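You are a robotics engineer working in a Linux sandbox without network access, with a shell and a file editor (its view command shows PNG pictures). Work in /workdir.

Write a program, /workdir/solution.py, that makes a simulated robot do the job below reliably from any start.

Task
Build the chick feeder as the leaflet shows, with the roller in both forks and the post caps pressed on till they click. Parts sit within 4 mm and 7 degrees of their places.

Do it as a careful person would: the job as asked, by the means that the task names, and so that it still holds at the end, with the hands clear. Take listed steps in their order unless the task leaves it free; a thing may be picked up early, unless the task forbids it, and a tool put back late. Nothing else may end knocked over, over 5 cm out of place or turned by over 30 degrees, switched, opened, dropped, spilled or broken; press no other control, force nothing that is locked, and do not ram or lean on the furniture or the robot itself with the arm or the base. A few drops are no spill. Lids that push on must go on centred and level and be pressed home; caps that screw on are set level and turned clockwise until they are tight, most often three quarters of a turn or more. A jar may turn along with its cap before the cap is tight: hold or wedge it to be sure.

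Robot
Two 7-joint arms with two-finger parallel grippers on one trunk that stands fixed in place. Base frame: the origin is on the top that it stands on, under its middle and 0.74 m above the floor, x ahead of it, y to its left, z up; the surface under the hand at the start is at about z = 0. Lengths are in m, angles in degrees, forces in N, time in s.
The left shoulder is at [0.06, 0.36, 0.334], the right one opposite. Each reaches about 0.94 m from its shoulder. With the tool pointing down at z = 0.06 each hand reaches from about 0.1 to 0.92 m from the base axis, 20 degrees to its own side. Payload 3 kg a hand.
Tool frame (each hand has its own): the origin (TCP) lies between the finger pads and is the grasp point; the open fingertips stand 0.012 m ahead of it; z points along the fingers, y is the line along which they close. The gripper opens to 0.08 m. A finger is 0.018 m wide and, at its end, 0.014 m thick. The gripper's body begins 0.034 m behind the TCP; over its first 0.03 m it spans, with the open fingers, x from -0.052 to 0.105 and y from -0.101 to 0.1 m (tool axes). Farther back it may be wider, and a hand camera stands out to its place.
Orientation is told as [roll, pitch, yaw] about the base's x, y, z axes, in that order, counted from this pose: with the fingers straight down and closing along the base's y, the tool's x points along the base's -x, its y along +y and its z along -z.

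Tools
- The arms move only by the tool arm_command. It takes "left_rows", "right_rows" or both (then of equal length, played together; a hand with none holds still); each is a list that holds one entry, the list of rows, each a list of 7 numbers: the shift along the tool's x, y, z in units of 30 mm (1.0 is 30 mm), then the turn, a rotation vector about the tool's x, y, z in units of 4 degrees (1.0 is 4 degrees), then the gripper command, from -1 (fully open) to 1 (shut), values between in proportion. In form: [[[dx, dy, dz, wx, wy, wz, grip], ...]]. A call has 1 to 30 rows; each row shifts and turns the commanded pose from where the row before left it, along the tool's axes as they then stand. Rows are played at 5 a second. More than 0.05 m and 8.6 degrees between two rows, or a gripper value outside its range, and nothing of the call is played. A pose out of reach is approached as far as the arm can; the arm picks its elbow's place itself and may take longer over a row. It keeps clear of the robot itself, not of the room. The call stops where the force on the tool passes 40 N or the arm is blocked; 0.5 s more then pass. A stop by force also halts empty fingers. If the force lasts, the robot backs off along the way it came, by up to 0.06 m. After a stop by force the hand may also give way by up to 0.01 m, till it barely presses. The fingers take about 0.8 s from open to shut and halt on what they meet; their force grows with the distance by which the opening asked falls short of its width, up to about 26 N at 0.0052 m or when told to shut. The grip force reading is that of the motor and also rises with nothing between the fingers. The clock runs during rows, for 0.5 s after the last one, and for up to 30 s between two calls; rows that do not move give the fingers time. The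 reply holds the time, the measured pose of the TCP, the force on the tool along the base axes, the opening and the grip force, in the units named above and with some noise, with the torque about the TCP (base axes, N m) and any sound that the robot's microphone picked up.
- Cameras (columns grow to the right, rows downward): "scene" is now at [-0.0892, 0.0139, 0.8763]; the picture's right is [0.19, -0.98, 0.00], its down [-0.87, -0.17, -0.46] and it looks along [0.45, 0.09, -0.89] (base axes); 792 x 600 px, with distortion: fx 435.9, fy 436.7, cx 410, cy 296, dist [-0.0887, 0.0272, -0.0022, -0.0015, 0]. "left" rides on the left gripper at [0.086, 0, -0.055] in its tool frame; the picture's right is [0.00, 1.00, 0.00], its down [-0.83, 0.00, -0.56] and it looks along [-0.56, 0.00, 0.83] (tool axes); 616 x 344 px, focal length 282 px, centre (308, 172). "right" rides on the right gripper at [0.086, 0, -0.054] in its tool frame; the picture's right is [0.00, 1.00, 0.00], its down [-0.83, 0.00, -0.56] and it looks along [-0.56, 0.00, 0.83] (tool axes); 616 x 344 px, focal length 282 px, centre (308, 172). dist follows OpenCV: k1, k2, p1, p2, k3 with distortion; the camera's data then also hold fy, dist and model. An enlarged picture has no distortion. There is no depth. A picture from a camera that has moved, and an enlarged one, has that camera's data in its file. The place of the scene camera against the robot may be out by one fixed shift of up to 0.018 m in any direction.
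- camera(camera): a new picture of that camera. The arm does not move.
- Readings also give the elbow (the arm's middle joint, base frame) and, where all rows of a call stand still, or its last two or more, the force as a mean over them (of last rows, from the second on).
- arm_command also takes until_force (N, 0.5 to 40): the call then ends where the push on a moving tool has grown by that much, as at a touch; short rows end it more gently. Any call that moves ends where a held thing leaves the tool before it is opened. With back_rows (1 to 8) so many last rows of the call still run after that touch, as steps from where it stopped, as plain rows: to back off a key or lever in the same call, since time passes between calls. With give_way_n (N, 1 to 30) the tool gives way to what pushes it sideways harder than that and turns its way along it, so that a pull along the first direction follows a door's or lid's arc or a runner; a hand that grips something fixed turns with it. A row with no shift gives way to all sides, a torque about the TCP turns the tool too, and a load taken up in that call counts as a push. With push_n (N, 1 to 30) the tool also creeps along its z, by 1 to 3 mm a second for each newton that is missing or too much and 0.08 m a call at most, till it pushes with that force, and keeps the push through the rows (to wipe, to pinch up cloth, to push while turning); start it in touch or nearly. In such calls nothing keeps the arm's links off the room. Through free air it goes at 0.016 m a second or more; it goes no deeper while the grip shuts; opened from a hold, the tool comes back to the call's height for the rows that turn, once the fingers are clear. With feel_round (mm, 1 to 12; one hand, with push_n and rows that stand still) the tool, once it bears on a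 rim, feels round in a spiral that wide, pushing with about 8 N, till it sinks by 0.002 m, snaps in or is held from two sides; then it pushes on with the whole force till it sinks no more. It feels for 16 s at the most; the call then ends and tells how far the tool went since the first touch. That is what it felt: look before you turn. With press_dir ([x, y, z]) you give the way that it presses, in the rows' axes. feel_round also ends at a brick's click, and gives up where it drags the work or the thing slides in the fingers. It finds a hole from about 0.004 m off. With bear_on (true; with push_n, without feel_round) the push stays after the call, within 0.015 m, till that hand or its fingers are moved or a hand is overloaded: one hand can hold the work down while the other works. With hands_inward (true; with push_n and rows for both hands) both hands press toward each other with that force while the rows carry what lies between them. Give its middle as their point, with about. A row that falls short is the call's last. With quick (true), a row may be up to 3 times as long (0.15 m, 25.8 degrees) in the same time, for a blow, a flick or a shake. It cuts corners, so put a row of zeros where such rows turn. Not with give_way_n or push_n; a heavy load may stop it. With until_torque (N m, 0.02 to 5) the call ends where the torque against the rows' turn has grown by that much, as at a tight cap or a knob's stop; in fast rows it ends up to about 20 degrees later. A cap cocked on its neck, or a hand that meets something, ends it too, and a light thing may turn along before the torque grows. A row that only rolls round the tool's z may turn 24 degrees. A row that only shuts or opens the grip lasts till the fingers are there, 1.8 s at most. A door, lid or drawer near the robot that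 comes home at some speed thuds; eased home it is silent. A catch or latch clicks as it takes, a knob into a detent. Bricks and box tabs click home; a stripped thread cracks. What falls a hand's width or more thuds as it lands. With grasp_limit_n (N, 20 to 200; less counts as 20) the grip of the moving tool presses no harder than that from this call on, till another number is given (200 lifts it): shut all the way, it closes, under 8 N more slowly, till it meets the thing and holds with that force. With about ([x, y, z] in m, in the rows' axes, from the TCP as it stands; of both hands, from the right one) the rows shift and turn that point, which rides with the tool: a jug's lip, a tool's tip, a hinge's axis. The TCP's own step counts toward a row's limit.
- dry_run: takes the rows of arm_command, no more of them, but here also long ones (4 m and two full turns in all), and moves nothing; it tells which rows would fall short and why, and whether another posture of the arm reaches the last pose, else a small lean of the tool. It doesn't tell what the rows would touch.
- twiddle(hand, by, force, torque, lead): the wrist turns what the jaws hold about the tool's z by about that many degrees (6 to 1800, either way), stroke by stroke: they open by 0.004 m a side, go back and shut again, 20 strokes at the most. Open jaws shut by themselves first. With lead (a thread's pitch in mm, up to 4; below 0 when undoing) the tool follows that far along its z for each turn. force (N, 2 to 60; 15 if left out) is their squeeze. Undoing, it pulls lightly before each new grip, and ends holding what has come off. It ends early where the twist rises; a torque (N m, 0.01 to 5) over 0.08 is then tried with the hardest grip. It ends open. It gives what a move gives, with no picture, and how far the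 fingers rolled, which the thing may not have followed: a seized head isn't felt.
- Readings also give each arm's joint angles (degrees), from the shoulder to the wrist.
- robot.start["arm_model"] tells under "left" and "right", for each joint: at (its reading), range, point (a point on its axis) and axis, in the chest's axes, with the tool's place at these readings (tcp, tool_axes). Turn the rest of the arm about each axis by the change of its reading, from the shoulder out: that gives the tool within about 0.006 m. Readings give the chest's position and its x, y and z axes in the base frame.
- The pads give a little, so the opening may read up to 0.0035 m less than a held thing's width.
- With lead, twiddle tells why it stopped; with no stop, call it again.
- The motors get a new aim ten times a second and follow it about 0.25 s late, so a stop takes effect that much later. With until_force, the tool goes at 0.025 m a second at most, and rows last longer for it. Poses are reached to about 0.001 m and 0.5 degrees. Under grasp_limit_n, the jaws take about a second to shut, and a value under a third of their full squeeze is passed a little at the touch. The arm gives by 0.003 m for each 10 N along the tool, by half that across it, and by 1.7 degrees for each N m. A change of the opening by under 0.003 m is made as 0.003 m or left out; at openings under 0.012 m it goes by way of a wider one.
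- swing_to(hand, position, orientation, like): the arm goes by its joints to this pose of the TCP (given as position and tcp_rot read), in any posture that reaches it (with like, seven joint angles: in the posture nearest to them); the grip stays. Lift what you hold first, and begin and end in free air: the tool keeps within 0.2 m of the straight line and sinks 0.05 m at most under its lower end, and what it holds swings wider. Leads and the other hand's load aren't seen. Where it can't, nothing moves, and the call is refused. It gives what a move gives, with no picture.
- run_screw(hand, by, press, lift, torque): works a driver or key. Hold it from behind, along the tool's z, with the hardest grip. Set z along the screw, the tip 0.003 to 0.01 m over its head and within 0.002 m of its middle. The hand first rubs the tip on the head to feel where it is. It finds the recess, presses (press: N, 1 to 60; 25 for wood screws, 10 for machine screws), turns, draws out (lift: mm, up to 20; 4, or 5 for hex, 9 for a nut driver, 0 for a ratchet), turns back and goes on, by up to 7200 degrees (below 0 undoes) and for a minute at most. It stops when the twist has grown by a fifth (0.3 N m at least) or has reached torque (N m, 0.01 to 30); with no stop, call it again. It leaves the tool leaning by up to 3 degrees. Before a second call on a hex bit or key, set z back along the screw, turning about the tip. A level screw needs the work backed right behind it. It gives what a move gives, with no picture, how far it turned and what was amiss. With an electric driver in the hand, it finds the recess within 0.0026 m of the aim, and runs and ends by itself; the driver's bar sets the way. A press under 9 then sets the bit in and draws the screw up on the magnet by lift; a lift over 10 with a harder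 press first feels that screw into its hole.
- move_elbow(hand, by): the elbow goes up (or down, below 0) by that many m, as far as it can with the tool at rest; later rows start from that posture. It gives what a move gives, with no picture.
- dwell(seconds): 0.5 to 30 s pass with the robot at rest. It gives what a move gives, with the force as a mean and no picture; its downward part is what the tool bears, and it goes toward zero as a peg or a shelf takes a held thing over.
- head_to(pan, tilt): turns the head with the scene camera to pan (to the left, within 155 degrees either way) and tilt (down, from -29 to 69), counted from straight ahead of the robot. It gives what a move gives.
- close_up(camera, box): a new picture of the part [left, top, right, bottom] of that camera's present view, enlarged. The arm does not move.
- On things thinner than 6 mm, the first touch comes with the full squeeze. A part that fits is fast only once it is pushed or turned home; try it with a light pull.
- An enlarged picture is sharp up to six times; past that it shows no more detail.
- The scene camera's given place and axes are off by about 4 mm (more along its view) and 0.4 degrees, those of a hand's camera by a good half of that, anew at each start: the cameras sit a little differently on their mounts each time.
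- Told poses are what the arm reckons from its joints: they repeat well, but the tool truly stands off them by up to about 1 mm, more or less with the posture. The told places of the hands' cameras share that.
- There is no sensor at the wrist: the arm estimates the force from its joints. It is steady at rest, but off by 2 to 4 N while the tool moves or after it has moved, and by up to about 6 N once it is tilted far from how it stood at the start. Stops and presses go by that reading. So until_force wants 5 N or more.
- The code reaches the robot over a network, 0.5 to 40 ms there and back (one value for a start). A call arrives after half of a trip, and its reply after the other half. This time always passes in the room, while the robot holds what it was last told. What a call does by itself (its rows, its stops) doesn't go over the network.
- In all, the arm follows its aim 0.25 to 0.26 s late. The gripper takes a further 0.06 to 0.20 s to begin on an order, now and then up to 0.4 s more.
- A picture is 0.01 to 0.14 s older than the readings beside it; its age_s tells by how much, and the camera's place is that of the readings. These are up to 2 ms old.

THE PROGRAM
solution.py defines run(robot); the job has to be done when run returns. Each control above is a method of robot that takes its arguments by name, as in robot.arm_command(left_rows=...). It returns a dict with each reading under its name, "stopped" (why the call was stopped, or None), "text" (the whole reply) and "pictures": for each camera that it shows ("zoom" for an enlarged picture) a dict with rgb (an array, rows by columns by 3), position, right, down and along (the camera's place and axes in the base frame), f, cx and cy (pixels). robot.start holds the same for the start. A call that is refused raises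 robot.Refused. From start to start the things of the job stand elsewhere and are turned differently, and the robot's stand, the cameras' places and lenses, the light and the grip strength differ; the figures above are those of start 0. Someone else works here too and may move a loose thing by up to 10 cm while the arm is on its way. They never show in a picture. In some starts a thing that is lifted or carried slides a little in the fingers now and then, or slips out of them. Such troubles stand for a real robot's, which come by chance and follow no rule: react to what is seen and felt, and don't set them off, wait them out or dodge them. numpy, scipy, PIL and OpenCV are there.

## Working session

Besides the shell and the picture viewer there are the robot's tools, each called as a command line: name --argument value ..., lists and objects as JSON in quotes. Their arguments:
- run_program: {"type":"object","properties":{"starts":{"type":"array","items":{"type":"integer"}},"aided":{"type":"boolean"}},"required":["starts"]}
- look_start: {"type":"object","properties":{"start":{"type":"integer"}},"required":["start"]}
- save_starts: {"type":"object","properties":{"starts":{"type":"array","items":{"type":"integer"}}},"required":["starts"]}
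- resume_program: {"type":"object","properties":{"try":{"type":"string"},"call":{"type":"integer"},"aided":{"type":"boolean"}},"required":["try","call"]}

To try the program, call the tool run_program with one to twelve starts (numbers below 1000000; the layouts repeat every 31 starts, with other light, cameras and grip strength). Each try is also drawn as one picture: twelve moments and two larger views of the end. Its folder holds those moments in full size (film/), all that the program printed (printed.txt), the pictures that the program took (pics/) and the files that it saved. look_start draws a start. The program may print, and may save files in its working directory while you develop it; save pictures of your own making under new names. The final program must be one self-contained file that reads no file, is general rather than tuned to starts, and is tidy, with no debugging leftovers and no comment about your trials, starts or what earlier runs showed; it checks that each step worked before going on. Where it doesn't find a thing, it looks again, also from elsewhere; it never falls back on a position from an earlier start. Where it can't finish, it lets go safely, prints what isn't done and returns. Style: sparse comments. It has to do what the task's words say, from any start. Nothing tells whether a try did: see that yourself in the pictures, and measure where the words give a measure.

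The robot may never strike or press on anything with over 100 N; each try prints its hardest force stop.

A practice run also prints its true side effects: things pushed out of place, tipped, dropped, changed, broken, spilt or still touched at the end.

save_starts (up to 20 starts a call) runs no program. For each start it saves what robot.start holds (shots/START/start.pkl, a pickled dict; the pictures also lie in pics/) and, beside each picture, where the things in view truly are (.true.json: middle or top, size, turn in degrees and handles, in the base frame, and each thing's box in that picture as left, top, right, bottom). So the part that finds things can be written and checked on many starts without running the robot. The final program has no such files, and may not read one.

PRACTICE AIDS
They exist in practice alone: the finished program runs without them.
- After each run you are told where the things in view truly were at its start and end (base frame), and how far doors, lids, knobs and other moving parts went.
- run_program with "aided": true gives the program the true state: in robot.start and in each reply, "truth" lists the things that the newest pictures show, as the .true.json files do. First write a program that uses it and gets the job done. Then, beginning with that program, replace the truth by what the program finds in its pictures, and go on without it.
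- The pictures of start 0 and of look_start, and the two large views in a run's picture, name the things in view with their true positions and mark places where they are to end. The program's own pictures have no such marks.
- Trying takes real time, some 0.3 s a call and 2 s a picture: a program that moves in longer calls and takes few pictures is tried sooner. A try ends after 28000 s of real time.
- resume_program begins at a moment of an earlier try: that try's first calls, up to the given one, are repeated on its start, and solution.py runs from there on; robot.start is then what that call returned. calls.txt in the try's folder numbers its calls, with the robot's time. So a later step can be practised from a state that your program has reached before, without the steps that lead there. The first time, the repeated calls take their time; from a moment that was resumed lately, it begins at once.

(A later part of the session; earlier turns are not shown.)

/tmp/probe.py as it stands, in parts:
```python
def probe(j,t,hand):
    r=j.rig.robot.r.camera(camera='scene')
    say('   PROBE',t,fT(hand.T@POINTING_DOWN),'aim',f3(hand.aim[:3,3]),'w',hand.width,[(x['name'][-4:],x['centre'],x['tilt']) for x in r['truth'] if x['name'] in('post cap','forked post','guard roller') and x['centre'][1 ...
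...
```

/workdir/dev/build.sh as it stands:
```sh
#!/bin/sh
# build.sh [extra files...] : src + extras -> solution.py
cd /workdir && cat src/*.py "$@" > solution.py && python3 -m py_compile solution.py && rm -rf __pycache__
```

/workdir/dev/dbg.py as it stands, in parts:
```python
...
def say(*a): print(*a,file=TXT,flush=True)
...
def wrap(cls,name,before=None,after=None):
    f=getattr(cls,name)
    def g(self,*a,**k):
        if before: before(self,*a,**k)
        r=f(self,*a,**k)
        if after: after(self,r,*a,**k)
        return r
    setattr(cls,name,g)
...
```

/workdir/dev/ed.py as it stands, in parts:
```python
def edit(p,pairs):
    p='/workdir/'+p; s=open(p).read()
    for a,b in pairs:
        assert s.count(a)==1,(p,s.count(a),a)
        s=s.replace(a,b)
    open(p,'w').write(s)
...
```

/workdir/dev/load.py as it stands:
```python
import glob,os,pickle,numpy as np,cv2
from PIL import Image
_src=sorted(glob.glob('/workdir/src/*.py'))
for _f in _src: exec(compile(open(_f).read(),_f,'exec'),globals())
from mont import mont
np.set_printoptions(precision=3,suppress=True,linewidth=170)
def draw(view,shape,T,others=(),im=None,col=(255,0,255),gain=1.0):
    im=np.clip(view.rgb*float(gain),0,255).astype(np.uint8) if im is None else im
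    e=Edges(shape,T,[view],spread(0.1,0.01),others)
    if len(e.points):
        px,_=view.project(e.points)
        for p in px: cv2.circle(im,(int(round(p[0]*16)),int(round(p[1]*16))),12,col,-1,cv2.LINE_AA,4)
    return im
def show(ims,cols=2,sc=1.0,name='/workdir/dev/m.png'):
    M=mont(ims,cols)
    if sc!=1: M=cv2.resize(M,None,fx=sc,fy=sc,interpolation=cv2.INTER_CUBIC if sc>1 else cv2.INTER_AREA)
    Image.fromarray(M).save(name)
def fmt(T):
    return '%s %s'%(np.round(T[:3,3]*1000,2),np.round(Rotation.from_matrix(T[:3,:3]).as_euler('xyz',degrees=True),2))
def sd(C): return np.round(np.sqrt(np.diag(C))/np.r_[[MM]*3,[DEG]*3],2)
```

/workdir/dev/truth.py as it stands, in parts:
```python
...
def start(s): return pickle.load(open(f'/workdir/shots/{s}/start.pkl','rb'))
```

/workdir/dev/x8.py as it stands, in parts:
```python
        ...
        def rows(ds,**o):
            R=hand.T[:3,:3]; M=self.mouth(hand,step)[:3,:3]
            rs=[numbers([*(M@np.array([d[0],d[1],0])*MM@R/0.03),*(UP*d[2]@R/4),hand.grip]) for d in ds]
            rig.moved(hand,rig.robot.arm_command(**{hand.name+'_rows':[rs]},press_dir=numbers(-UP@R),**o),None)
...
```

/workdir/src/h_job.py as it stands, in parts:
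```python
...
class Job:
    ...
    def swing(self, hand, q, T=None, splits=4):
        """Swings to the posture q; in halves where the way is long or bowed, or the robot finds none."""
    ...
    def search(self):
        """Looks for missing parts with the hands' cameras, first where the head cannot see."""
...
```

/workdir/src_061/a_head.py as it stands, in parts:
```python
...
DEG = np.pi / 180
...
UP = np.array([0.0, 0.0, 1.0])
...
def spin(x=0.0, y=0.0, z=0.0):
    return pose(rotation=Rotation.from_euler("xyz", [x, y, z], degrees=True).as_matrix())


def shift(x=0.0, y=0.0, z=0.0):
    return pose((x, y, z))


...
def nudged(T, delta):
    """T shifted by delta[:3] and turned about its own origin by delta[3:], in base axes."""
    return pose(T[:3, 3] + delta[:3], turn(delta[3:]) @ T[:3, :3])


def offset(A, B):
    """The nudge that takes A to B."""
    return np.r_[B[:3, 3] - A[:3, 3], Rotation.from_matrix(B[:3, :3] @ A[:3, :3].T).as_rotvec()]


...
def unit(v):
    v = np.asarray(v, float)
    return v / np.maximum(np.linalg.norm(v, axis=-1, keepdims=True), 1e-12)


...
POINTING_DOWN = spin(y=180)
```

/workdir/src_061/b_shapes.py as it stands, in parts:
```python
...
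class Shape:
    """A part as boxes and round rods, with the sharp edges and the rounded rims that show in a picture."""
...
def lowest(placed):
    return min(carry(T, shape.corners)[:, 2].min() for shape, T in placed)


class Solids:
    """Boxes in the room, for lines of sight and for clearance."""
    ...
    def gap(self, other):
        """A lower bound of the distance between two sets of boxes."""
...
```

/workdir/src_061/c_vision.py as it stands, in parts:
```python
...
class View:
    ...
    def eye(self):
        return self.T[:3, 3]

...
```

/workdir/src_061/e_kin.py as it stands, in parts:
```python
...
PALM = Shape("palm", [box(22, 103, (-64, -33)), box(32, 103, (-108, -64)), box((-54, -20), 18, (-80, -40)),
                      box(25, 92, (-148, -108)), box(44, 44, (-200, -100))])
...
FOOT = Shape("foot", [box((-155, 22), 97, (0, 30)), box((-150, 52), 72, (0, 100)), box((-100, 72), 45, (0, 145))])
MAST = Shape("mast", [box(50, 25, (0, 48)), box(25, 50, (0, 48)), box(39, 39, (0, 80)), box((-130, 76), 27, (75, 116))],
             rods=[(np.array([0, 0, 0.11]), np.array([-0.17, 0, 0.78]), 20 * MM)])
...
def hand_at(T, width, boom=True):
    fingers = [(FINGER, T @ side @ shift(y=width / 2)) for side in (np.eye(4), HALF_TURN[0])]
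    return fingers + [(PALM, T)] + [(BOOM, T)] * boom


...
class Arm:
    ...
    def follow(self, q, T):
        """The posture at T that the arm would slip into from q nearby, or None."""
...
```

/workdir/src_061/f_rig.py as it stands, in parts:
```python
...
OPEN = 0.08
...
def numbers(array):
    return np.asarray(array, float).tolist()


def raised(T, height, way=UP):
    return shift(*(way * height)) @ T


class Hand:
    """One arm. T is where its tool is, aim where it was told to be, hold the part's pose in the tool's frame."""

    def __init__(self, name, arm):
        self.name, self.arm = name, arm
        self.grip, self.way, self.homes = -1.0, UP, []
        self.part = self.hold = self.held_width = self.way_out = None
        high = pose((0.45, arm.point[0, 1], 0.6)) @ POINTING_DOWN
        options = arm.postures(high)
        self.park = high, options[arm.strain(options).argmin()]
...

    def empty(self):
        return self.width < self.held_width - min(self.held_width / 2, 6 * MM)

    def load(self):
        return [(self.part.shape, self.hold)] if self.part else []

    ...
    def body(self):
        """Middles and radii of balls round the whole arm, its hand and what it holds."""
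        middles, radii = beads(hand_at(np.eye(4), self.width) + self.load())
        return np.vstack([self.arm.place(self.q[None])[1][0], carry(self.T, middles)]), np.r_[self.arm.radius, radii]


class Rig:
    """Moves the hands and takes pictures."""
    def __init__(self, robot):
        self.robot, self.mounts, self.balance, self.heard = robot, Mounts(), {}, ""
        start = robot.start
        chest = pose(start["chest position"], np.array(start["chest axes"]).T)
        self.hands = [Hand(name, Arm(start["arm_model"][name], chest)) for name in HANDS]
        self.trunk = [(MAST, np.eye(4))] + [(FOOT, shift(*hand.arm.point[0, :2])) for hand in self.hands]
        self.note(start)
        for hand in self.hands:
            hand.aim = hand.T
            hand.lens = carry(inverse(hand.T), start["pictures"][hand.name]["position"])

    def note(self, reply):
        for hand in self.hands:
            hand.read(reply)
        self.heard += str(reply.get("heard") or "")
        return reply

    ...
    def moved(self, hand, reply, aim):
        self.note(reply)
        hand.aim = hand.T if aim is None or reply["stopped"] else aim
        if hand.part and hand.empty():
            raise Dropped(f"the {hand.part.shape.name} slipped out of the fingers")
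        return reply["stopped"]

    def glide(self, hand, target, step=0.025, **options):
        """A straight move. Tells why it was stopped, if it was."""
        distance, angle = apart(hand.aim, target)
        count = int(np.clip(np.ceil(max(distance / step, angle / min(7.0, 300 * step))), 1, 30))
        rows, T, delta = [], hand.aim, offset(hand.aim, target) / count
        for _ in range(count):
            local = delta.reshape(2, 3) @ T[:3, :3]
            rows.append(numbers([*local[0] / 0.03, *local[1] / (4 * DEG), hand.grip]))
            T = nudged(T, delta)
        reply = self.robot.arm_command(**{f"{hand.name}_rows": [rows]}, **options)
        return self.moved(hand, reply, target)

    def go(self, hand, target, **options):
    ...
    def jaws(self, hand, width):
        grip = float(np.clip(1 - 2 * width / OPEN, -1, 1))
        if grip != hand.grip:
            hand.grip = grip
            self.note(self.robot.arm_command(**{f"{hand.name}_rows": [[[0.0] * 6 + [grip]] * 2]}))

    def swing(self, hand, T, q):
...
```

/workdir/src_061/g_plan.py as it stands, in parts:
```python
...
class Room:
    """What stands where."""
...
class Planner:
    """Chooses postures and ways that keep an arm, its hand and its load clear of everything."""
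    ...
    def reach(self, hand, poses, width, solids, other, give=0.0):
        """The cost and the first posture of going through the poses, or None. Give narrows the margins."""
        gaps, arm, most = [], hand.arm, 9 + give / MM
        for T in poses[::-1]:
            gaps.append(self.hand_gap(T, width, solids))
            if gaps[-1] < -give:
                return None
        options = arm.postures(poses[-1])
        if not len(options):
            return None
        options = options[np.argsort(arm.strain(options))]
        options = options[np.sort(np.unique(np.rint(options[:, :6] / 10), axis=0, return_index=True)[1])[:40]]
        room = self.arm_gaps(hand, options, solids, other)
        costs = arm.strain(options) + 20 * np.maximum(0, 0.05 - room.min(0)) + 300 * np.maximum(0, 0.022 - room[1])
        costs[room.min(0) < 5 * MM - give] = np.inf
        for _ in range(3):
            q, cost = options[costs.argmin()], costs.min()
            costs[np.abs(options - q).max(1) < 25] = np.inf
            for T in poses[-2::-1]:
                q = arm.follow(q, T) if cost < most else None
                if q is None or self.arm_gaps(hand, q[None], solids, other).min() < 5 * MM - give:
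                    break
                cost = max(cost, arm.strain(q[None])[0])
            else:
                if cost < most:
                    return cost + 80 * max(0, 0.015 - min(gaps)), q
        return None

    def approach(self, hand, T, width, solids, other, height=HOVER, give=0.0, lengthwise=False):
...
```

```bash
cd /workdir && cat > dev/xprobe.py <<'P'

import pickle,re
def run(robot):
    rig=Rig(robot); out=[]
    for hand in rig.hands:
        rig.glide(hand, raised(hand.T, max(0.0, 0.45 - hand.T[2, 3])), step=0.04); rig.swing(hand,*hand.park)
    rng=np.random.default_rng(int(abs(robot.start['left_position'][0])*1e4)); shown=0
    trunk=Solids(rig.trunk); room=Room(rig.trunk,np.array([-1,-2.]),np.array([2,2.])); pl=Planner(rig,room); sol=Solids(room.bounds)
    for hand in rig.hands:
        other=rig.other(hand).body(); done=0
        while done<NPROBE:
            c=np.array([(0.06,.36,0),(0.06,-.36,0),(0,0,0)][rng.integers(3)]); az=rng.uniform(-100,100)*DEG; way=np.array([np.cos(az),np.sin(az),0])
            tilt=rng.choice([0,15,-15,30,-30,45,-45,60,-60]); R=spin(z=rng.uniform(0,360))@spin(y=tilt)@POINTING_DOWN
            z=rng.choice([0.017,0.017,0.05,0.1]); w=rng.choice([0.025,0.052,0.066,0.08])
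            ds=np.arange(0.32,0,-0.004); Ts=[shift(*(c+way*d+UP*z))@R for d in ds]
            k=next((i for i,T in enumerate(Ts) if Solids(hand_at(T,w)).gap(trunk)<0.001),None)
            if k is None or k<16 or lowest(hand_at(Ts[k],w))<0.001: continue
            Ts=Ts[k-16:k+4]; high=raised(Ts[0],0.33-z)
            f=pl.reach(hand,[high,raised(Ts[0],0.2),raised(Ts[0],0.1),Ts[0],Ts[7],Ts[13]],w,sol,other,give=0.004)
            if not f: continue
            try:
                rig.swing(hand,high,f[1])
            except Trouble: continue
            rig.jaws(hand,w)
            q=hand.q; rows=[]; P=hand.T; qs=[]
            path=[raised(Ts[0],h) for h in (0.2,0.15,0.1,0.05)]+Ts
            for T in path:
                loc=offset(P,T).reshape(2,3)@P[:3,:3]; rows.append(numbers([*loc[0]/0.03,*loc[1]/(4*DEG),hand.grip])); P=T
                q2=hand.arm.follow(q,T); q=q if q2 is None else q2; qs.append(q)
            r=robot.dry_run(**{hand.name+'_rows':[rows]})
            if shown<2: print(list(r),r['text'][:500]); shown+=1
            out.append(dict(hand=hand.name,c=c,w=w,tilt=tilt,path=path,qs=qs,text=r['text'],other=other)); done+=1
        try: rig.swing(hand,*hand.park)
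        except Trouble: break
    pickle.dump(out,open('probe.pkl','wb'))
NPROBE=60
P
dev/build.sh dev/xprobe.py; sed -n 1,204p src/b_shapes.py | grep -n -A42 "^class Solids"
```

```text
162:class Solids:
163-    """Boxes in the room, for lines of sight and for clearance."""
164-
165-    def __init__(self, placed=()):
166-        blocks = [(T @ frame, half) for shape, T in placed for frame, half in shape.blocks]
167-        self.axes = np.array([T[:3, :3] for T, _ in blocks]).reshape(-1, 3, 3)
168-        self.middle = np.array([T[:3, 3] for T, _ in blocks]).reshape(-1, 3)
169-        self.half = np.array([half for _, half in blocks]).reshape(-1, 3)
170-
171-    def local(self, points):
172-        return (points[None] - self.middle[:, None]) @ self.axes
173-
174-    def hide(self, eye, points, grow=0.0):
175-        """Which of the points cannot be seen from the eye."""
176-        start = self.local(eye[None])
177-        way = self.local(points) - start
178-        way[np.abs(way) < 1e-9] = 1e-9
179-        half = self.half[:, None] + grow
180-        near, far = (-half - start) / way, (half - start) / way
181-        enter, leave = np.minimum(near, far).max(2), np.maximum(near, far).min(2)
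182-        return ((enter < leave) & (enter < 1) & (leave > 0)).any(0)
183-
184-    def distance(self, points):
185-        """From each point to the nearest box; below zero inside one."""
186-        if not len(self.half):
187-            return np.full(len(points), 1.0)
188-        beyond = np.abs(self.local(points)) - self.half[:, None]
189-        return (np.linalg.norm(np.maximum(beyond, 0), axis=2) + np.minimum(beyond.max(2), 0)).min(0)
190-
191-    def gap(self, other):
192-        """A lower bound of the distance between two sets of boxes."""
193-        between = other.middle[None] - self.middle[:, None]
194-        reach = np.linalg.norm(self.half, axis=1)[:, None] + np.linalg.norm(other.half, axis=1)
195-        rough = np.linalg.norm(between, axis=2) - reach
196-        i, j = np.nonzero(rough < 0.06)
197-        if not len(i):
198-            return 0.06
199-        A, B = self.axes[i].transpose(0, 2, 1), other.axes[j].transpose(0, 2, 1)
200-        crossed = unit(np.cross(A[:, :, None], B[:, None]).reshape(-1, 9, 3) + 1e-9)
201-        ways = np.concatenate([A, B, crossed], 1)
202-        gaps = (np.abs(ways @ between[i, j, :, None]) - np.abs(ways @ self.axes[i]) @ self.half[i, :, None]
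203-                - np.abs(ways @ other.axes[j]) @ other.half[j, :, None])
204-        return min(gaps.max(1).min(), 0.06)
```

run_program --starts '[0,1,2,3,4,5]' --aided true

```text
start 0: the program ran to its end; ended at 603 s after 343 calls; force stops 2, the hardest at 48 N; side effects: none; picture: runs/064_start0/film.png
truly, at the start (base frame, m): feed trough middle [0.217, 0.078, 0.02], turned 73.0 degrees; wire hoop middle [0.415, -0.15, 0.052], turned -90.0 degrees; wire hoop middle [0.415, -0.194, 0.052], turned -90.0 degrees; wire hoop middle [0.415, -0.238, 0.052], turned -90.0 degrees; wire hoop middle [0.415, -0.282, 0.052], turned -90.0 degrees; wire hoop middle [0.415, -0.326, 0.052], turned -90.0 degrees; trough divider middle [0.28, -0.15, 0.033], turned -90.0 degrees; forked post middle [0.375, 0.48, 0.076], turned -90.0 degrees; trough divider middle [0.28, -0.2, 0.033], turned -90.0 degrees; forked post middle [0.375, 0.405, 0.076], turned -90.0 degrees; guard roller middle [0.34, 0.335, 0.017], turned 0.0 degrees; post cap middle [0.511, -0.026, 0.009], turned -123.0 degrees; post cap middle [0.275, -0.345, 0.009], turned -86.0 degrees; leaflet middle [0.667, 0.109, 0.133], turned -85.0 degrees; feeder base middle [0.385, 0.09, 0.019], turned -90.0 degrees
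truly, at the end (base frame, m): feed trough middle [0.217, 0.078, 0.02], turned 73.0 degrees; wire hoop middle [0.415, -0.15, 0.052], turned -90.0 degrees; wire hoop middle [0.415, -0.194, 0.052], turned -90.0 degrees; wire hoop middle [0.415, -0.238, 0.052], turned -90.0 degrees; wire hoop middle [0.415, -0.282, 0.052], turned -90.0 degrees; wire hoop middle [0.415, -0.326, 0.052], turned -90.0 degrees; trough divider middle [0.28, -0.15, 0.033], turned -90.0 degrees; forked post middle [0.375, 0.48, 0.076], turned -90.0 degrees; trough divider middle [0.28, -0.2, 0.033], turned -90.0 degrees; forked post middle [0.375, 0.405, 0.076], turned -90.0 degrees; guard roller middle [0.34, 0.335, 0.017], turned 0.0 degrees; post cap middle [0.511, -0.026, 0.009], turned -123.0 degrees; post cap middle [0.275, -0.345, 0.009], turned -86.0 degrees
['stopped', 'text', 'left hand would fall short', 'truth', 'pictures'] left hand would fall short: row 21, 22, 23, 24 (row 21: the arm would meet the robot's body; short by 0.006 m and 0.0 degrees; no clear posture reaches the last pose from here; it does with the tool turned by [-9.0, 9.0, -8.0] degrees about the base axes)
['stopped', 'text', 'left hand would fall short', 'truth', 'pictures'] left hand would fall short: row 17, 18, 19, 20, 21, 22, 23, 24 (row 17: the arm would meet the robot's body; short by 0.004 m and 0.0 degrees; no clear posture reaches the last pose from here)

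start 1: the program ran to its end; ended at 657 s after 337 calls; force stops 1, the hardest at 40 N; side effects: none; picture: runs/064_start1/film.png
truly, at the start (base frame, m): feed trough middle [0.185, 0.154, 0.02], turned -118.0 degrees; wire hoop middle [0.415, -0.15, 0.052], turned -90.0 degrees; wire hoop middle [0.415, -0.194, 0.052], turned -90.0 degrees; wire hoop middle [0.415, -0.238, 0.052], turned -90.0 degrees; wire hoop middle [0.415, -0.282, 0.052], turned -90.0 degrees; wire hoop middle [0.415, -0.326, 0.052], turned -90.0 degrees; trough divider middle [0.28, -0.15, 0.033], turned -90.0 degrees; forked post middle [0.375, 0.48, 0.076], turned -90.0 degrees; trough divider middle [0.28, -0.2, 0.033], turned -90.0 degrees; forked post middle [0.375, 0.405, 0.076], turned -90.0 degrees; guard roller middle [0.34, 0.335, 0.017], turned 0.0 degrees; post cap middle [0.521, -0.1, 0.009], turned 137.0 degrees; post cap middle [0.182, -0.265, 0.009], turned -135.0 degrees; leaflet middle [0.671, 0.098, 0.133], turned -90.0 degrees; feeder base middle [0.385, 0.09, 0.019], turned -90.0 degrees
truly, at the end (base frame, m): feed trough middle [0.185, 0.154, 0.02], turned -118.0 degrees; wire hoop middle [0.415, -0.15, 0.052], turned -90.0 degrees; wire hoop middle [0.415, -0.194, 0.052], turned -90.0 degrees; wire hoop middle [0.415, -0.238, 0.052], turned -90.0 degrees; wire hoop middle [0.415, -0.282, 0.052], turned -90.0 degrees; wire hoop middle [0.415, -0.326, 0.052], turned -90.0 degrees; trough divider middle [0.28, -0.15, 0.033], turned -90.0 degrees; forked post middle [0.375, 0.48, 0.076], turned -90.0 degrees; trough divider middle [0.28, -0.2, 0.033], turned -90.0 degrees; forked post middle [0.375, 0.405, 0.076], turned -90.0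 degrees; guard roller middle [0.34, 0.335, 0.017], turned 0.0 degrees; post cap middle [0.521, -0.1, 0.009], turned 137.0 degrees; post cap middle [0.182, -0.265, 0.009], turned -135.0 degrees
['stopped', 'text', 'left hand would fall short', 'truth', 'pictures'] left hand would fall short: row 22, 23, 24 (row 22: the arm would meet the robot's body; short by 0.006 m and 0.0 degrees; no clear posture reaches the last pose from here; it does with the tool turned by [-11.0, -5.0, -9.0] degrees about the base axes)
['stopped', 'text', 'every row is in reach', 'truth', 'pictures'] every row is in reach

start 2: the program ran to its end; ended at 606 s after 335 calls; force stops 0; side effects: none; picture: runs/064_start2/film.png
truly, at the start (base frame, m): feed trough middle [0.205, 0.041, 0.02], turned -70.0 degrees; wire hoop middle [0.415, -0.249, 0.052], turned -90.0 degrees; wire hoop middle [0.415, -0.293, 0.052], turned -90.0 degrees; wire hoop middle [0.415, -0.337, 0.052], turned -90.0 degrees; wire hoop middle [0.415, -0.381, 0.052], turned -90.0 degrees; wire hoop middle [0.415, -0.425, 0.052], turned -90.0 degrees; trough divider middle [0.28, -0.25, 0.033], turned -90.0 degrees; forked post middle [0.375, 0.38, 0.076], turned -90.0 degrees; trough divider middle [0.28, -0.3, 0.033], turned -90.0 degrees; forked post middle [0.375, 0.305, 0.076], turned -90.0 degrees; guard roller middle [0.285, 0.372, 0.013], turned 90.0 degrees; post cap middle [0.524, -0.202, 0.009], turned -119.0 degrees; post cap middle [0.224, -0.161, 0.009], turned -144.0 degrees; leaflet middle [0.639, 0.067, 0.133], turned -96.0 degrees; feeder base middle [0.385, -0.01, 0.019], turned -90.0 degrees
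truly, at the end (base frame, m): feed trough middle [0.205, 0.041, 0.02], turned -70.0 degrees; wire hoop middle [0.415, -0.249, 0.052], turned -90.0 degrees; wire hoop middle [0.415, -0.293, 0.052], turned -90.0 degrees; wire hoop middle [0.415, -0.337, 0.052], turned -90.0 degrees; wire hoop middle [0.415, -0.381, 0.052], turned -90.0 degrees; wire hoop middle [0.415, -0.425, 0.052], turned -90.0 degrees; trough divider middle [0.28, -0.25, 0.033], turned -90.0 degrees; forked post middle [0.375, 0.38, 0.076], turned -90.0 degrees; trough divider middle [0.28, -0.3, 0.033], turned -90.0 degrees; forked post middle [0.375, 0.305, 0.076], turned -90.0 degrees; guard roller middle [0.285, 0.372, 0.013], turned 90.0 degrees; post cap middle [0.524, -0.202, 0.009], turned -119.0 degrees; post cap middle [0.224, -0.161, 0.009], turned -144.0 degrees
['stopped', 'text', 'left hand would fall short', 'truth', 'pictures'] left hand would fall short: row 15, 16, 17, 18, 19, 20, 21, 22, 23, 24 (row 15: the arm would meet the robot's body; short by 0.004 m and 0.0 degrees; no clear posture reaches the last pose from here)
['stopped', 'text', 'left hand would fall short', 'truth', 'pictures'] left hand would fall short: row 19, 20, 21, 22, 23, 24 (row 19: the arm would meet the robot's body; short by 0.005 m and 0.0 degrees; no clear posture reaches the last pose from here; it does with the tool turned by [-25.0, 5.0, 15.0] degrees about the base axes)

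start 3: the program ran to its end; ended at 636 s after 343 calls; force stops 0; side effects: none; picture: runs/064_start3/film.png
truly, at the start (base frame, m): feed trough middle [0.117, -0.047, 0.02], turned -100.0 degrees; wire hoop middle [0.365, -0.299, 0.052], turned -90.0 degrees; wire hoop middle [0.365, -0.343, 0.052], turned -90.0 degrees; wire hoop middle [0.365, -0.387, 0.052], turned -90.0 degrees; wire hoop middle [0.365, -0.431, 0.052], turned -90.0 degrees; wire hoop middle [0.365, -0.475, 0.052], turned -90.0 degrees; trough divider middle [0.23, -0.3, 0.033], turned -90.0 degrees; forked post middle [0.325, 0.33, 0.076], turned -90.0 degrees; trough divider middle [0.23, -0.35, 0.033], turned -90.0 degrees; forked post middle [0.325, 0.255, 0.076], turned -90.0 degrees; guard roller middle [0.2, 0.185, 0.017], turned -174.0 degrees; post cap middle [0.032, -0.153, 0.009], turned 172.0 degrees; post cap middle [0.474, -0.249, 0.009], turned 128.0 degrees; leaflet middle [0.615, -0.127, 0.133], turned -90.0 degrees; feeder base middle [0.335, -0.06, 0.019], turned -90.0 degrees
truly, at the end (base frame, m): feed trough middle [0.117, -0.047, 0.02], turned -100.0 degrees; wire hoop middle [0.365, -0.299, 0.052], turned -90.0 degrees; wire hoop middle [0.365, -0.343, 0.052], turned -90.0 degrees; wire hoop middle [0.365, -0.387, 0.052], turned -90.0 degrees; wire hoop middle [0.365, -0.431, 0.052], turned -90.0 degrees; wire hoop middle [0.365, -0.475, 0.052], turned -90.0 degrees; trough divider middle [0.23, -0.3, 0.033], turned -90.0 degrees; forked post middle [0.325, 0.33, 0.076], turned -90.0 degrees; trough divider middle [0.23, -0.35, 0.033], turned -90.0 degrees; forked post middle [0.325, 0.255, 0.076], turned -90.0 degrees; guard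 roller middle [0.2, 0.185, 0.017], turned -174.0 degrees; post cap middle [0.032, -0.153, 0.009], turned 172.0 degrees; post cap middle [0.474, -0.249, 0.009], turned 128.0 degrees
['stopped', 'text', 'every row is in reach', 'truth', 'pictures'] every row is in reach
['stopped', 'text', 'left hand would fall short', 'truth', 'pictures'] left hand would fall short: row 17, 18, 19, 20, 21, 22, 23, 24 (row 17: the arm would meet the robot's body; short by 0.006 m and 0.0 degrees; no clear posture reaches the last pose from here)

start 4: the program ran to its end; ended at 642 s after 343 calls; force stops 0; side effects: none; picture: runs/064_start4/film.png
truly, at the start (base frame, m): feed trough middle [0.121, -0.02, 0.02], turned 75.0 degrees; wire hoop middle [0.415, -0.249, 0.052], turned -90.0 degrees; wire hoop middle [0.415, -0.293, 0.052], turned -90.0 degrees; wire hoop middle [0.415, -0.337, 0.052], turned -90.0 degrees; wire hoop middle [0.415, -0.381, 0.052], turned -90.0 degrees; wire hoop middle [0.415, -0.425, 0.052], turned -90.0 degrees; trough divider middle [0.28, -0.25, 0.033], turned -90.0 degrees; forked post middle [0.375, 0.38, 0.076], turned -90.0 degrees; trough divider middle [0.28, -0.3, 0.033], turned -90.0 degrees; forked post middle [0.375, 0.305, 0.076], turned -90.0 degrees; guard roller middle [0.34, 0.235, 0.017], turned 0.0 degrees; post cap middle [0.485, -0.083, 0.009], turned 107.0 degrees; post cap middle [0.264, -0.481, 0.009], turned 79.0 degrees; leaflet middle [0.633, -0.034, 0.133], turned -90.0 degrees; feeder base middle [0.385, -0.01, 0.019], turned -90.0 degrees
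truly, at the end (base frame, m): feed trough middle [0.121, -0.02, 0.02], turned 75.0 degrees; wire hoop middle [0.415, -0.249, 0.052], turned -90.0 degrees; wire hoop middle [0.415, -0.293, 0.052], turned -90.0 degrees; wire hoop middle [0.415, -0.337, 0.052], turned -90.0 degrees; wire hoop middle [0.415, -0.381, 0.052], turned -90.0 degrees; wire hoop middle [0.415, -0.425, 0.052], turned -90.0 degrees; trough divider middle [0.28, -0.25, 0.033], turned -90.0 degrees; forked post middle [0.375, 0.38, 0.076], turned -90.0 degrees; trough divider middle [0.28, -0.3, 0.033], turned -90.0 degrees; forked post middle [0.375, 0.305, 0.076], turned -90.0 degrees; guard roller middle [0.34, 0.235, 0.017], turned 0.0 degrees; post cap middle [0.485, -0.083, 0.009], turned 107.0 degrees; post cap middle [0.264, -0.481, 0.009], turned 79.0 degrees
['stopped', 'text', 'every row is in reach', 'truth', 'pictures'] every row is in reach
['stopped', 'text', 'every row is in reach', 'truth', 'pictures'] every row is in reach

start 5: the program ran to its end; ended at 649 s after 340 calls; force stops 0; side effects: none; picture: runs/064_start5/film.png
truly, at the start (base frame, m): feed trough middle [0.136, 0.05, 0.02], turned -66.0 degrees; wire hoop middle [0.365, -0.249, 0.052], turned -90.0 degrees; wire hoop middle [0.365, -0.293, 0.052], turned -90.0 degrees; wire hoop middle [0.365, -0.337, 0.052], turned -90.0 degrees; wire hoop middle [0.365, -0.381, 0.052], turned -90.0 degrees; wire hoop middle [0.365, -0.425, 0.052], turned -90.0 degrees; trough divider middle [0.23, -0.25, 0.033], turned -90.0 degrees; forked post middle [0.325, 0.38, 0.076], turned -90.0 degrees; trough divider middle [0.23, -0.3, 0.033], turned -90.0 degrees; forked post middle [0.325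, 0.305, 0.076], turned -90.0 degrees; guard roller middle [0.29, 0.235, 0.017], turned 0.0 degrees; post cap middle [0.173, -0.188, 0.009], turned -108.0 degrees; leaflet middle [0.555, -0.045, 0.133], turned -83.0 degrees; feeder base middle [0.335, -0.01, 0.019], turned -90.0 degrees
truly, at the end (base frame, m): feed trough middle [0.136, 0.05, 0.02], turned -66.0 degrees; wire hoop middle [0.365, -0.249, 0.052], turned -90.0 degrees; wire hoop middle [0.365, -0.293, 0.052], turned -90.0 degrees; wire hoop middle [0.365, -0.337, 0.052], turned -90.0 degrees; wire hoop middle [0.365, -0.381, 0.052], turned -90.0 degrees; wire hoop middle [0.365, -0.425, 0.052], turned -90.0 degrees; trough divider middle [0.23, -0.25, 0.033], turned -90.0 degrees; forked post middle [0.325, 0.38, 0.076], turned -90.0 degrees; trough divider middle [0.23, -0.3, 0.033], turned -90.0 degrees; forked post middle [0.325, 0.305, 0.076], turned -90.0 degrees; guard roller middle [0.29, 0.235, 0.017], turned 0.0 degrees; post cap middle [0.198, -0.386, 0.009], turned -67.0 degrees; post cap middle [0.173, -0.188, 0.009], turned -108.0 degrees
['stopped', 'text', 'every row is in reach', 'truth', 'pictures'] every row is in reach
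['stopped', 'text', 'left hand would fall short', 'truth', 'pictures'] left hand would fall short: row 21, 22, 23, 24 (row 21: the arm would meet the robot's body; short by 0.004 m and 0.0 degrees; no clear posture reaches the last pose from here; it does with the tool turned by [-6.0, 4.0, 13.0] degrees about the base axes)
```

```bash
cd /workdir && dev/build.sh dev/dbg.py && cd dev && head -20 truth.py && cat > pr.py <<'P'
from truth import *
import re
D=[e for f in sorted(glob.glob('/workdir/runs/064*/probe.pkl')) for e in pickle.load(open(f,'rb'))]
trunk={'mast':[(MAST,np.eye(4))],'foot':[(FOOT,shift(0.06,y)) for y in(-.36,.36)]}
def pieces(T,w):
    h=hand_at(T,w); out={'finger':h[:2],'boom':h[3:]}
    for i,b in enumerate(PALM.boxes): out['palm%d'%i]=[(Shape('p',[b]),T)]
    return out
R=[]
for e in D:
    m=re.search(r"\(row (\d+): ([^;]*);(?: short by ([\d.]+) m and ([\d.]+))?",e['text'])
    if not m: e['k']=None; e['why']='ok'; T=e['path'][-1]
    else:
        e['k']=int(m.group(1))-1; e['why']=m.group(2); T=e['path'][e['k']]
        if e['k']>4 and m.group(3):
            d=unit((e['path'][-2]-e['path'][-1])[:3,3]); T=shift(*d*float(m.group(3)))@T
    e['T']=T
if __name__=='__main__':
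    import collections
    print(len(D),collections.Counter(e['why'] for e in D))
    G=collections.defaultdict(list)
    for e in D:
        if 'body' in e['why'] or e['why']=='ok':
            el='mast' if e['c'][1]==0 else 'foot'; own='own' if el=='foot' and (e['c'][1]>0)==(e['hand']=='left') else 'oth'
            g={k:Solids(v).gap(Solids(trunk[el])) for k,v in pieces(e['T'],e['w']).items()}; k=min(g,key=g.get)
            G[el,own,k].append(99 if e['why']=='ok' else g[k]*1000)
    for k,v in sorted(G.items()):
        v=np.array(v); print(k,len(v),'ok',(v==99).sum(),np.round(np.percentile(v[v<99],[0,10,25,50,75,90,100])) if (v<99).any() else '')
P
python3 pr.py
```

```text
from load import *
import json
def things(s):
    out={}
    for cam in ['scene','left','right']:
        for x in json.load(open(f'/workdir/shots/{s}/pics/000_{cam}.true.json'))['things']:
            out[(x['name'],tuple(x['centre']))]=x
    return list(out.values())
def placed(th):
    out=[]
    for x in th:
        c=x['centre'];n=x['name'];y=x['yaw']
        if n=='feeder base': out.append((BASE,pose((c[0],c[1],0.038))@spin(z=y)))
        if n=='feed trough': out.append((TROUGH,pose((c[0],c[1],c[2]-0.02))@spin(z=y)))
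        if n=='wire hoop': out.append((HOOP,pose(c)@spin(z=90)@spin(y=-3)@shift(z=-0.047)))
        if n=='trough divider': out.append((DIVIDER,pose((c[0],c[1],c[2]-0.029))@spin(z=y)))
        if n=='forked post': out.append((POST,pose((c[0],c[1],c[2]-0.073))@spin(z=y)))
        if n=='guard roller': out.append((ROLLER,pose(c)@spin(z=y)))
        if n=='post cap': out.append((CAP,pose((c[0],c[1],c[2]-0.009))@spin(z=y)))
    if not any(s is BASE for s,_ in out):
720 Counter({'ok': 387, "the arm would meet the robot's body": 330, "the arm can't take that pose from this posture": 1, 'joint 4 at its end (1 is at the shoulder)': 1, 'joint 5 at its end (1 is at the shoulder)': 1})
('foot', 'oth', 'boom') 35 ok 0 [ 7.  9. 12. 15. 17. 21. 24.]
('foot', 'oth', 'finger') 25 ok 0 [ 9. 14. 17. 19. 21. 24. 30.]
('foot', 'oth', 'palm0') 66 ok 0 [ 4.  9. 12. 16. 19. 22. 28.]
('foot', 'oth', 'palm1') 57 ok 0 [ 4.  7. 10. 14. 17. 22. 27.]
('foot', 'oth', 'palm2') 14 ok 0 [ 8. 13. 15. 16. 21. 25. 27.]
('foot', 'oth', 'palm3') 4 ok 0 [ 9. 10. 10. 11. 13. 16. 19.]
('foot', 'own', 'boom') 14 ok 0 [ 1.  6.  9. 11. 12. 13. 15.]
('foot', 'own', 'finger') 38 ok 0 [-5.  7. 12. 15. 20. 23. 60.]
('foot', 'own', 'palm0') 52 ok 0 [-5.  2.  5.  8. 14. 18. 24.]
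('foot', 'own', 'palm1') 2 ok 0 [20. 21. 21. 22. 23. 24. 24.]
('foot', 'own', 'palm3') 2 ok 0 [2. 2. 3. 5. 6. 7. 7.]
('mast', 'oth', 'boom') 49 ok 49 
('mast', 'oth', 'finger') 71 ok 66 [-1. -1. -1.  1.  1.  1.  2.]
('mast', 'oth', 'palm0') 61 ok 54 [-6. -5. -4. -1.  1.  5. 10.]
('mast', 'oth', 'palm1') 125 ok 122 [-6. -4.  0.  7. 27. 40. 48.]
('mast', 'oth', 'palm2') 44 ok 41 [-7. -7. -6. -6. -4. -3. -2.]
('mast', 'oth', 'palm3') 15 ok 15 
('mast', 'oth', 'palm4') 43 ok 40 [-4. -4. -3. -3. -2. -1. -1.]
```

```bash
cd /workdir/dev && python3 - <<'P'
from pr import *
import base64
Q=[]
for e in D:
    if 'body' in e['why'] and e['c'][1]!=0 and e['k']>5:
        d=unit((e['path'][-2]-e['path'][-1])[:3,3]); Q.append((e['hand'],e['w'],e['T'],d,(e['c'][1]>0)==(e['hand']=='left')))
print(len(Q))
open('xprobe2.py','w').write('''
import pickle,base64,time
Q=pickle.loads(base64.b64decode(%r))
def run(robot):
    rig=Rig(robot); out=[]
    for hand in rig.hands:
        rig.glide(hand, raised(hand.T, max(0.0, 0.45 - hand.T[2, 3])), step=0.04); rig.swing(hand,*hand.park)
    t=time.time()
    for name,w,T,d,own in Q[::3]:
        hand=rig.hands[name=='right']; res=[]
        for off in (0.012,0.004,-0.006):
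            loc=offset(hand.aim,shift(*d*off)@T).reshape(2,3)@hand.aim[:3,:3]
            r=robot.dry_run(**{name+'_rows':[[numbers([*loc[0]/0.03,*loc[1]/(4*DEG),1-2*w/OPEN])]]}); res.append(r['text'])
        out.append((name,w,own,res))
    pickle.dump(out,open('probe.pkl','wb')); print(time.time()-t, robot.dwell(seconds=0.5)['time_s'])
'''%base64.b64encode(pickle.dumps(Q)))
P
cd .. && dev/build.sh dev/xprobe2.py
```

```text
308
```

run_program --starts '[0]' --aided true

```text
start 0: the program ran to its end; ended at 9 s after 314 calls; force stops 0; side effects: none; picture: runs/065_start0/film.png
truly, at the start (base frame, m): feed trough middle [0.217, 0.078, 0.02], turned 73.0 degrees; wire hoop middle [0.415, -0.15, 0.052], turned -90.0 degrees; wire hoop middle [0.415, -0.194, 0.052], turned -90.0 degrees; wire hoop middle [0.415, -0.238, 0.052], turned -90.0 degrees; wire hoop middle [0.415, -0.282, 0.052], turned -90.0 degrees; wire hoop middle [0.415, -0.326, 0.052], turned -90.0 degrees; trough divider middle [0.28, -0.15, 0.033], turned -90.0 degrees; forked post middle [0.375, 0.48, 0.076], turned -90.0 degrees; trough divider middle [0.28, -0.2, 0.033], turned -90.0 degrees; forked post middle [0.375, 0.405, 0.076], turned -90.0 degrees; guard roller middle [0.34, 0.335, 0.017], turned 0.0 degrees; post cap middle [0.511, -0.026, 0.009], turned -123.0 degrees; post cap middle [0.275, -0.345, 0.009], turned -86.0 degrees; leaflet middle [0.667, 0.109, 0.133], turned -85.0 degrees; feeder base middle [0.385, 0.09, 0.019], turned -90.0 degrees
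truly, at the end (base frame, m): feed trough middle [0.217, 0.078, 0.02], turned 73.0 degrees; wire hoop middle [0.415, -0.15, 0.052], turned -90.0 degrees; wire hoop middle [0.415, -0.194, 0.052], turned -90.0 degrees; wire hoop middle [0.415, -0.238, 0.052], turned -90.0 degrees; wire hoop middle [0.415, -0.282, 0.052], turned -90.0 degrees; wire hoop middle [0.415, -0.326, 0.052], turned -90.0 degrees; trough divider middle [0.28, -0.15, 0.033], turned -90.0 degrees; forked post middle [0.375, 0.48, 0.076], turned -90.0 degrees; trough divider middle [0.28, -0.2, 0.033], turned -90.0 degrees; forked post middle [0.375, 0.405, 0.076], turned -90.0 degrees; guard roller middle [0.34, 0.335, 0.017], turned 0.0 degrees; post cap middle [0.511, -0.026, 0.009], turned -123.0 degrees; post cap middle [0.275, -0.345, 0.009], turned -86.0 degrees
82.52504420280457 9.3
```

```bash
cd /workdir && dev/build.sh dev/dbg.py && python3 - <<'P'
import pickle,re,collections
O=pickle.load(open('runs/065_start0/probe.pkl','rb'))
def kind(t):
    t=re.sub(r"[-\d.]+","#",t); t=re.sub(r"^(left|right) hand would fall short: row # \(row #: ","",t); t=re.sub(r"; short by # m and # degrees","",t); t=re.sub(r"it does with the tool.*","lean",t); return t[:170]
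for i in range(3):
    print('offset',i)
    for k,n in collections.Counter((o[2],kind(o[3][i])) for o in O).most_common(): print('  ',n,k)
P
```

```text
offset 0
   51 (np.False_, 'every row is in reach')
   29 (np.True_, 'every row is in reach')
   13 (np.False_, "the arm would meet the robot's body; another posture of the arm reaches the last pose)")
   5 (np.True_, "the arm would meet the robot's body; another posture of the arm reaches the last pose)")
   2 (np.False_, "the arm would meet the robot's body; no clear posture reaches the last pose from here; lean")
   1 (np.True_, 'joint # at its end (# is at the shoulder); another posture of the arm reaches the last pose)')
   1 (np.True_, "the arm would meet the robot's body; no clear posture reaches the last pose from here; lean")
   1 (np.True_, 'joint #, # at its end (# is at the shoulder); another posture of the arm reaches the last pose)')
offset 1
   49 (np.False_, 'every row is in reach')
   24 (np.True_, 'every row is in reach')
   12 (np.False_, "the arm would meet the robot's body; another posture of the arm reaches the last pose)")
   9 (np.True_, "the arm would meet the robot's body; another posture of the arm reaches the last pose)")
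   5 (np.False_, "the arm would meet the robot's body; no clear posture reaches the last pose from here; lean")
   2 (np.True_, "the arm would meet the robot's body; no clear posture reaches the last pose from here; lean")
   1 (np.True_, 'joint # at its end (# is at the shoulder); another posture of the arm reaches the last pose)')
   1 (np.True_, 'joint #, # at its end (# is at the shoulder); another posture of the arm reaches the last pose)')
offset 2
   63 (np.False_, "the arm would meet the robot's body; no clear posture reaches the last pose from here; lean")
   34 (np.True_, "the arm would meet the robot's body; no clear posture reaches the last pose from here; lean")
   2 (np.False_, "the arm would meet the robot's body; no clear posture reaches the last pose from here)")
   2 (np.True_, 'joint #, # at its end (# is at the shoulder); no clear posture reaches the last pose from here; lean')
   1 (np.True_, 'joint # at its end (# is at the shoulder); no clear posture reaches the last pose from here; lean')
   1 (np.False_, 'the arm would meet the other arm; no clear posture reaches the last pose from here; lean')
```

```bash
cd /workdir/dev && python3 - <<'P'
from ed import edit
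edit('src/f_rig.py',[('''        self.note(start)
        for hand in self.hands:
            hand.aim = hand.T
''','''        self.feet, self.allowed = Solids(self.trunk[1:]), {}
        self.note(start)
        for hand in self.hands:
            hand.aim = hand.T
'''),
('''        rows, T, delta = [], hand.aim, offset(hand.aim, target) / count
        for _ in range(count):
            local = delta.reshape(2, 3) @ T[:3, :3]
            rows.append(numbers([*local[0] / 0.03, *local[1] / (4 * DEG), hand.grip]))
            T = nudged(T, delta)
        reply = self.robot.arm_command(**{f"{hand.name}_rows": [rows]}, **options)
        return self.moved(hand, reply, target)
''','''        reply = self.robot.arm_command(**hand.rows(target, count, hand.grip), **options)
        return self.moved(hand, reply, target)

    def allows(self, hand, T, width):
        """Whether the robot, which keeps its own margin round the arms' feet, lets the hand go to T."""
        key = (hand.name, round(width, 3), *np.round(T, 3).ravel())
        if key not in self.allowed and Solids(hand_at(T, width)).gap(self.feet) < 0.03:
            text = self.robot.dry_run(**hand.rows(T, 1, grip_for(width)))["text"]
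            self.allowed[key] = "no clear posture" not in text or "other arm" in text
        return self.allowed.get(key, True)
'''),
('''        grip = float(np.clip(1 - 2 * width / OPEN, -1, 1))
        if grip != hand.grip:
            hand.grip = grip
            self.note(self.robot.arm_command(**{f"{hand.name}_rows": [[[0.0] * 6 + [grip]] * 2]}))
''','''        if grip_for(width) != hand.grip:
            hand.grip = grip_for(width)
            self.note(self.robot.arm_command(**hand.rows(None, 2, hand.grip)))
''') if 0 else ('''        grip = float(np.clip(1 - 2 * width / OPEN, -1, 1))
''','''        grip = grip_for(width)
'''),
('''class Hand:
''','''def grip_for(width):
    return float(np.clip(1 - 2 * width / OPEN, -1, 1))


class Hand:
'''),
('''    def empty(self):
''','''    def rows(self, target, count, grip):
        """The arguments of a command that takes the tool straight to the target in that many rows."""
        rows, T, delta = [], self.aim, offset(self.aim, target) / count
        for _ in range(count):
            local = delta.reshape(2, 3) @ T[:3, :3]
            rows.append(numbers([*local[0] / 0.03, *local[1] / (4 * DEG), grip]))
            T = nudged(T, delta)
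        return {f"{self.name}_rows": [rows]}

    def empty(self):
''')])
edit('src/g_plan.py',[('''                if cost < most:
                    return cost + 80 * max(0, 0.015 - min(gaps)), q
''','''                if cost < most:
                    allowed = all(self.rig.allows(hand, T, width) for T in poses[::-1])
                    return (cost + 80 * max(0, 0.015 - min(gaps)), q) if allowed else None
''')])
P
cd .. && ls runs/063_start223/state_5*; cat >> dev/dbg.py <<'P'
_allows=Rig.allows
def _al(self,hand,T,width):
    n=self.robot.n; r=_allows(self,hand,T,width)
    if self.robot.n>n: STATE['dry']=STATE.get('dry',0)+1; STATE['dryno']=STATE.get('dryno',0)+(not r)
    return r
Rig.allows=_al
wrap(Job,'pick',lambda j,pl:STATE.get('dry') and say('  dry runs',STATE.pop('dry'),'refused',STATE.pop('dryno')))
P
dev/res.sh "063_start223:564"
```

```text
runs/063_start223/state_515.pkl
runs/063_start223/state_535.pkl
runs/063_start223/state_564.pkl
runs/063_start223/state_590.pkl
```

resume_program --try "063_start223" --call 564 --aided true

```text
start 223: the program ran to its end; ended at 1082 s after 456 calls; force stops 0; side effects: none; picture: runs/066_start223/film.png
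truly, at the start (base frame, m): feed trough middle [0.165, -0.14, 0.02], turned -104.0 degrees; wire hoop middle [0.415, -0.449, 0.052], turned -90.0 degrees; wire hoop middle [0.415, -0.493, 0.052], turned -90.0 degrees; wire hoop middle [0.415, -0.537, 0.052], turned -90.0 degrees; wire hoop middle [0.415, -0.581, 0.052], turned -90.0 degrees; wire hoop middle [0.415, -0.625, 0.052], turned -90.0 degrees; trough divider middle [0.28, -0.45, 0.033], turned -90.0 degrees; forked post middle [0.375, 0.18, 0.076], turned -90.0 degrees; trough divider middle [0.28, -0.5, 0.033], turned -90.0 degrees; forked post middle [0.375, 0.105, 0.076], turned -90.0 degrees; guard roller middle [0.34, 0.035, 0.017], turned 0.0 degrees; post cap middle [0.225, -0.343, 0.009], turned -175.0 degrees; leaflet middle [0.638, -0.244, 0.133], turned -82.0 degrees; feeder base middle [0.385, -0.21, 0.019], turned -90.0 degrees
truly, at the end (base frame, m): feed trough middle [0.386, -0.209, 0.051], turned -90.0 degrees; wire hoop middle [0.386, -0.114, 0.064], turned -90.0 degrees; wire hoop middle [0.386, -0.304, 0.064], turned -90.0 degrees; wire hoop middle [0.386, -0.258, 0.064], turned -90.0 degrees; wire hoop middle [0.385, -0.208, 0.064], turned -90.0 degrees; wire hoop middle [0.385, -0.162, 0.064], turned -90.0 degrees; trough divider middle [0.386, -0.185, 0.063], turned -90.0 degrees; forked post middle [0.385, -0.068, 0.087], turned -90.0 degrees; trough divider middle [0.386, -0.233, 0.063], turned -90.0 degrees; forked post middle [0.386, -0.353, 0.087], turned -90.0 degrees; guard roller middle [0.386, -0.211, 0.136], turned -90.0 degrees; post cap middle [0.385, -0.068, 0.16], turned -91.0 degrees; post cap middle [0.386, -0.352, 0.16], turned 180.0 degrees
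The feeder is built.
```

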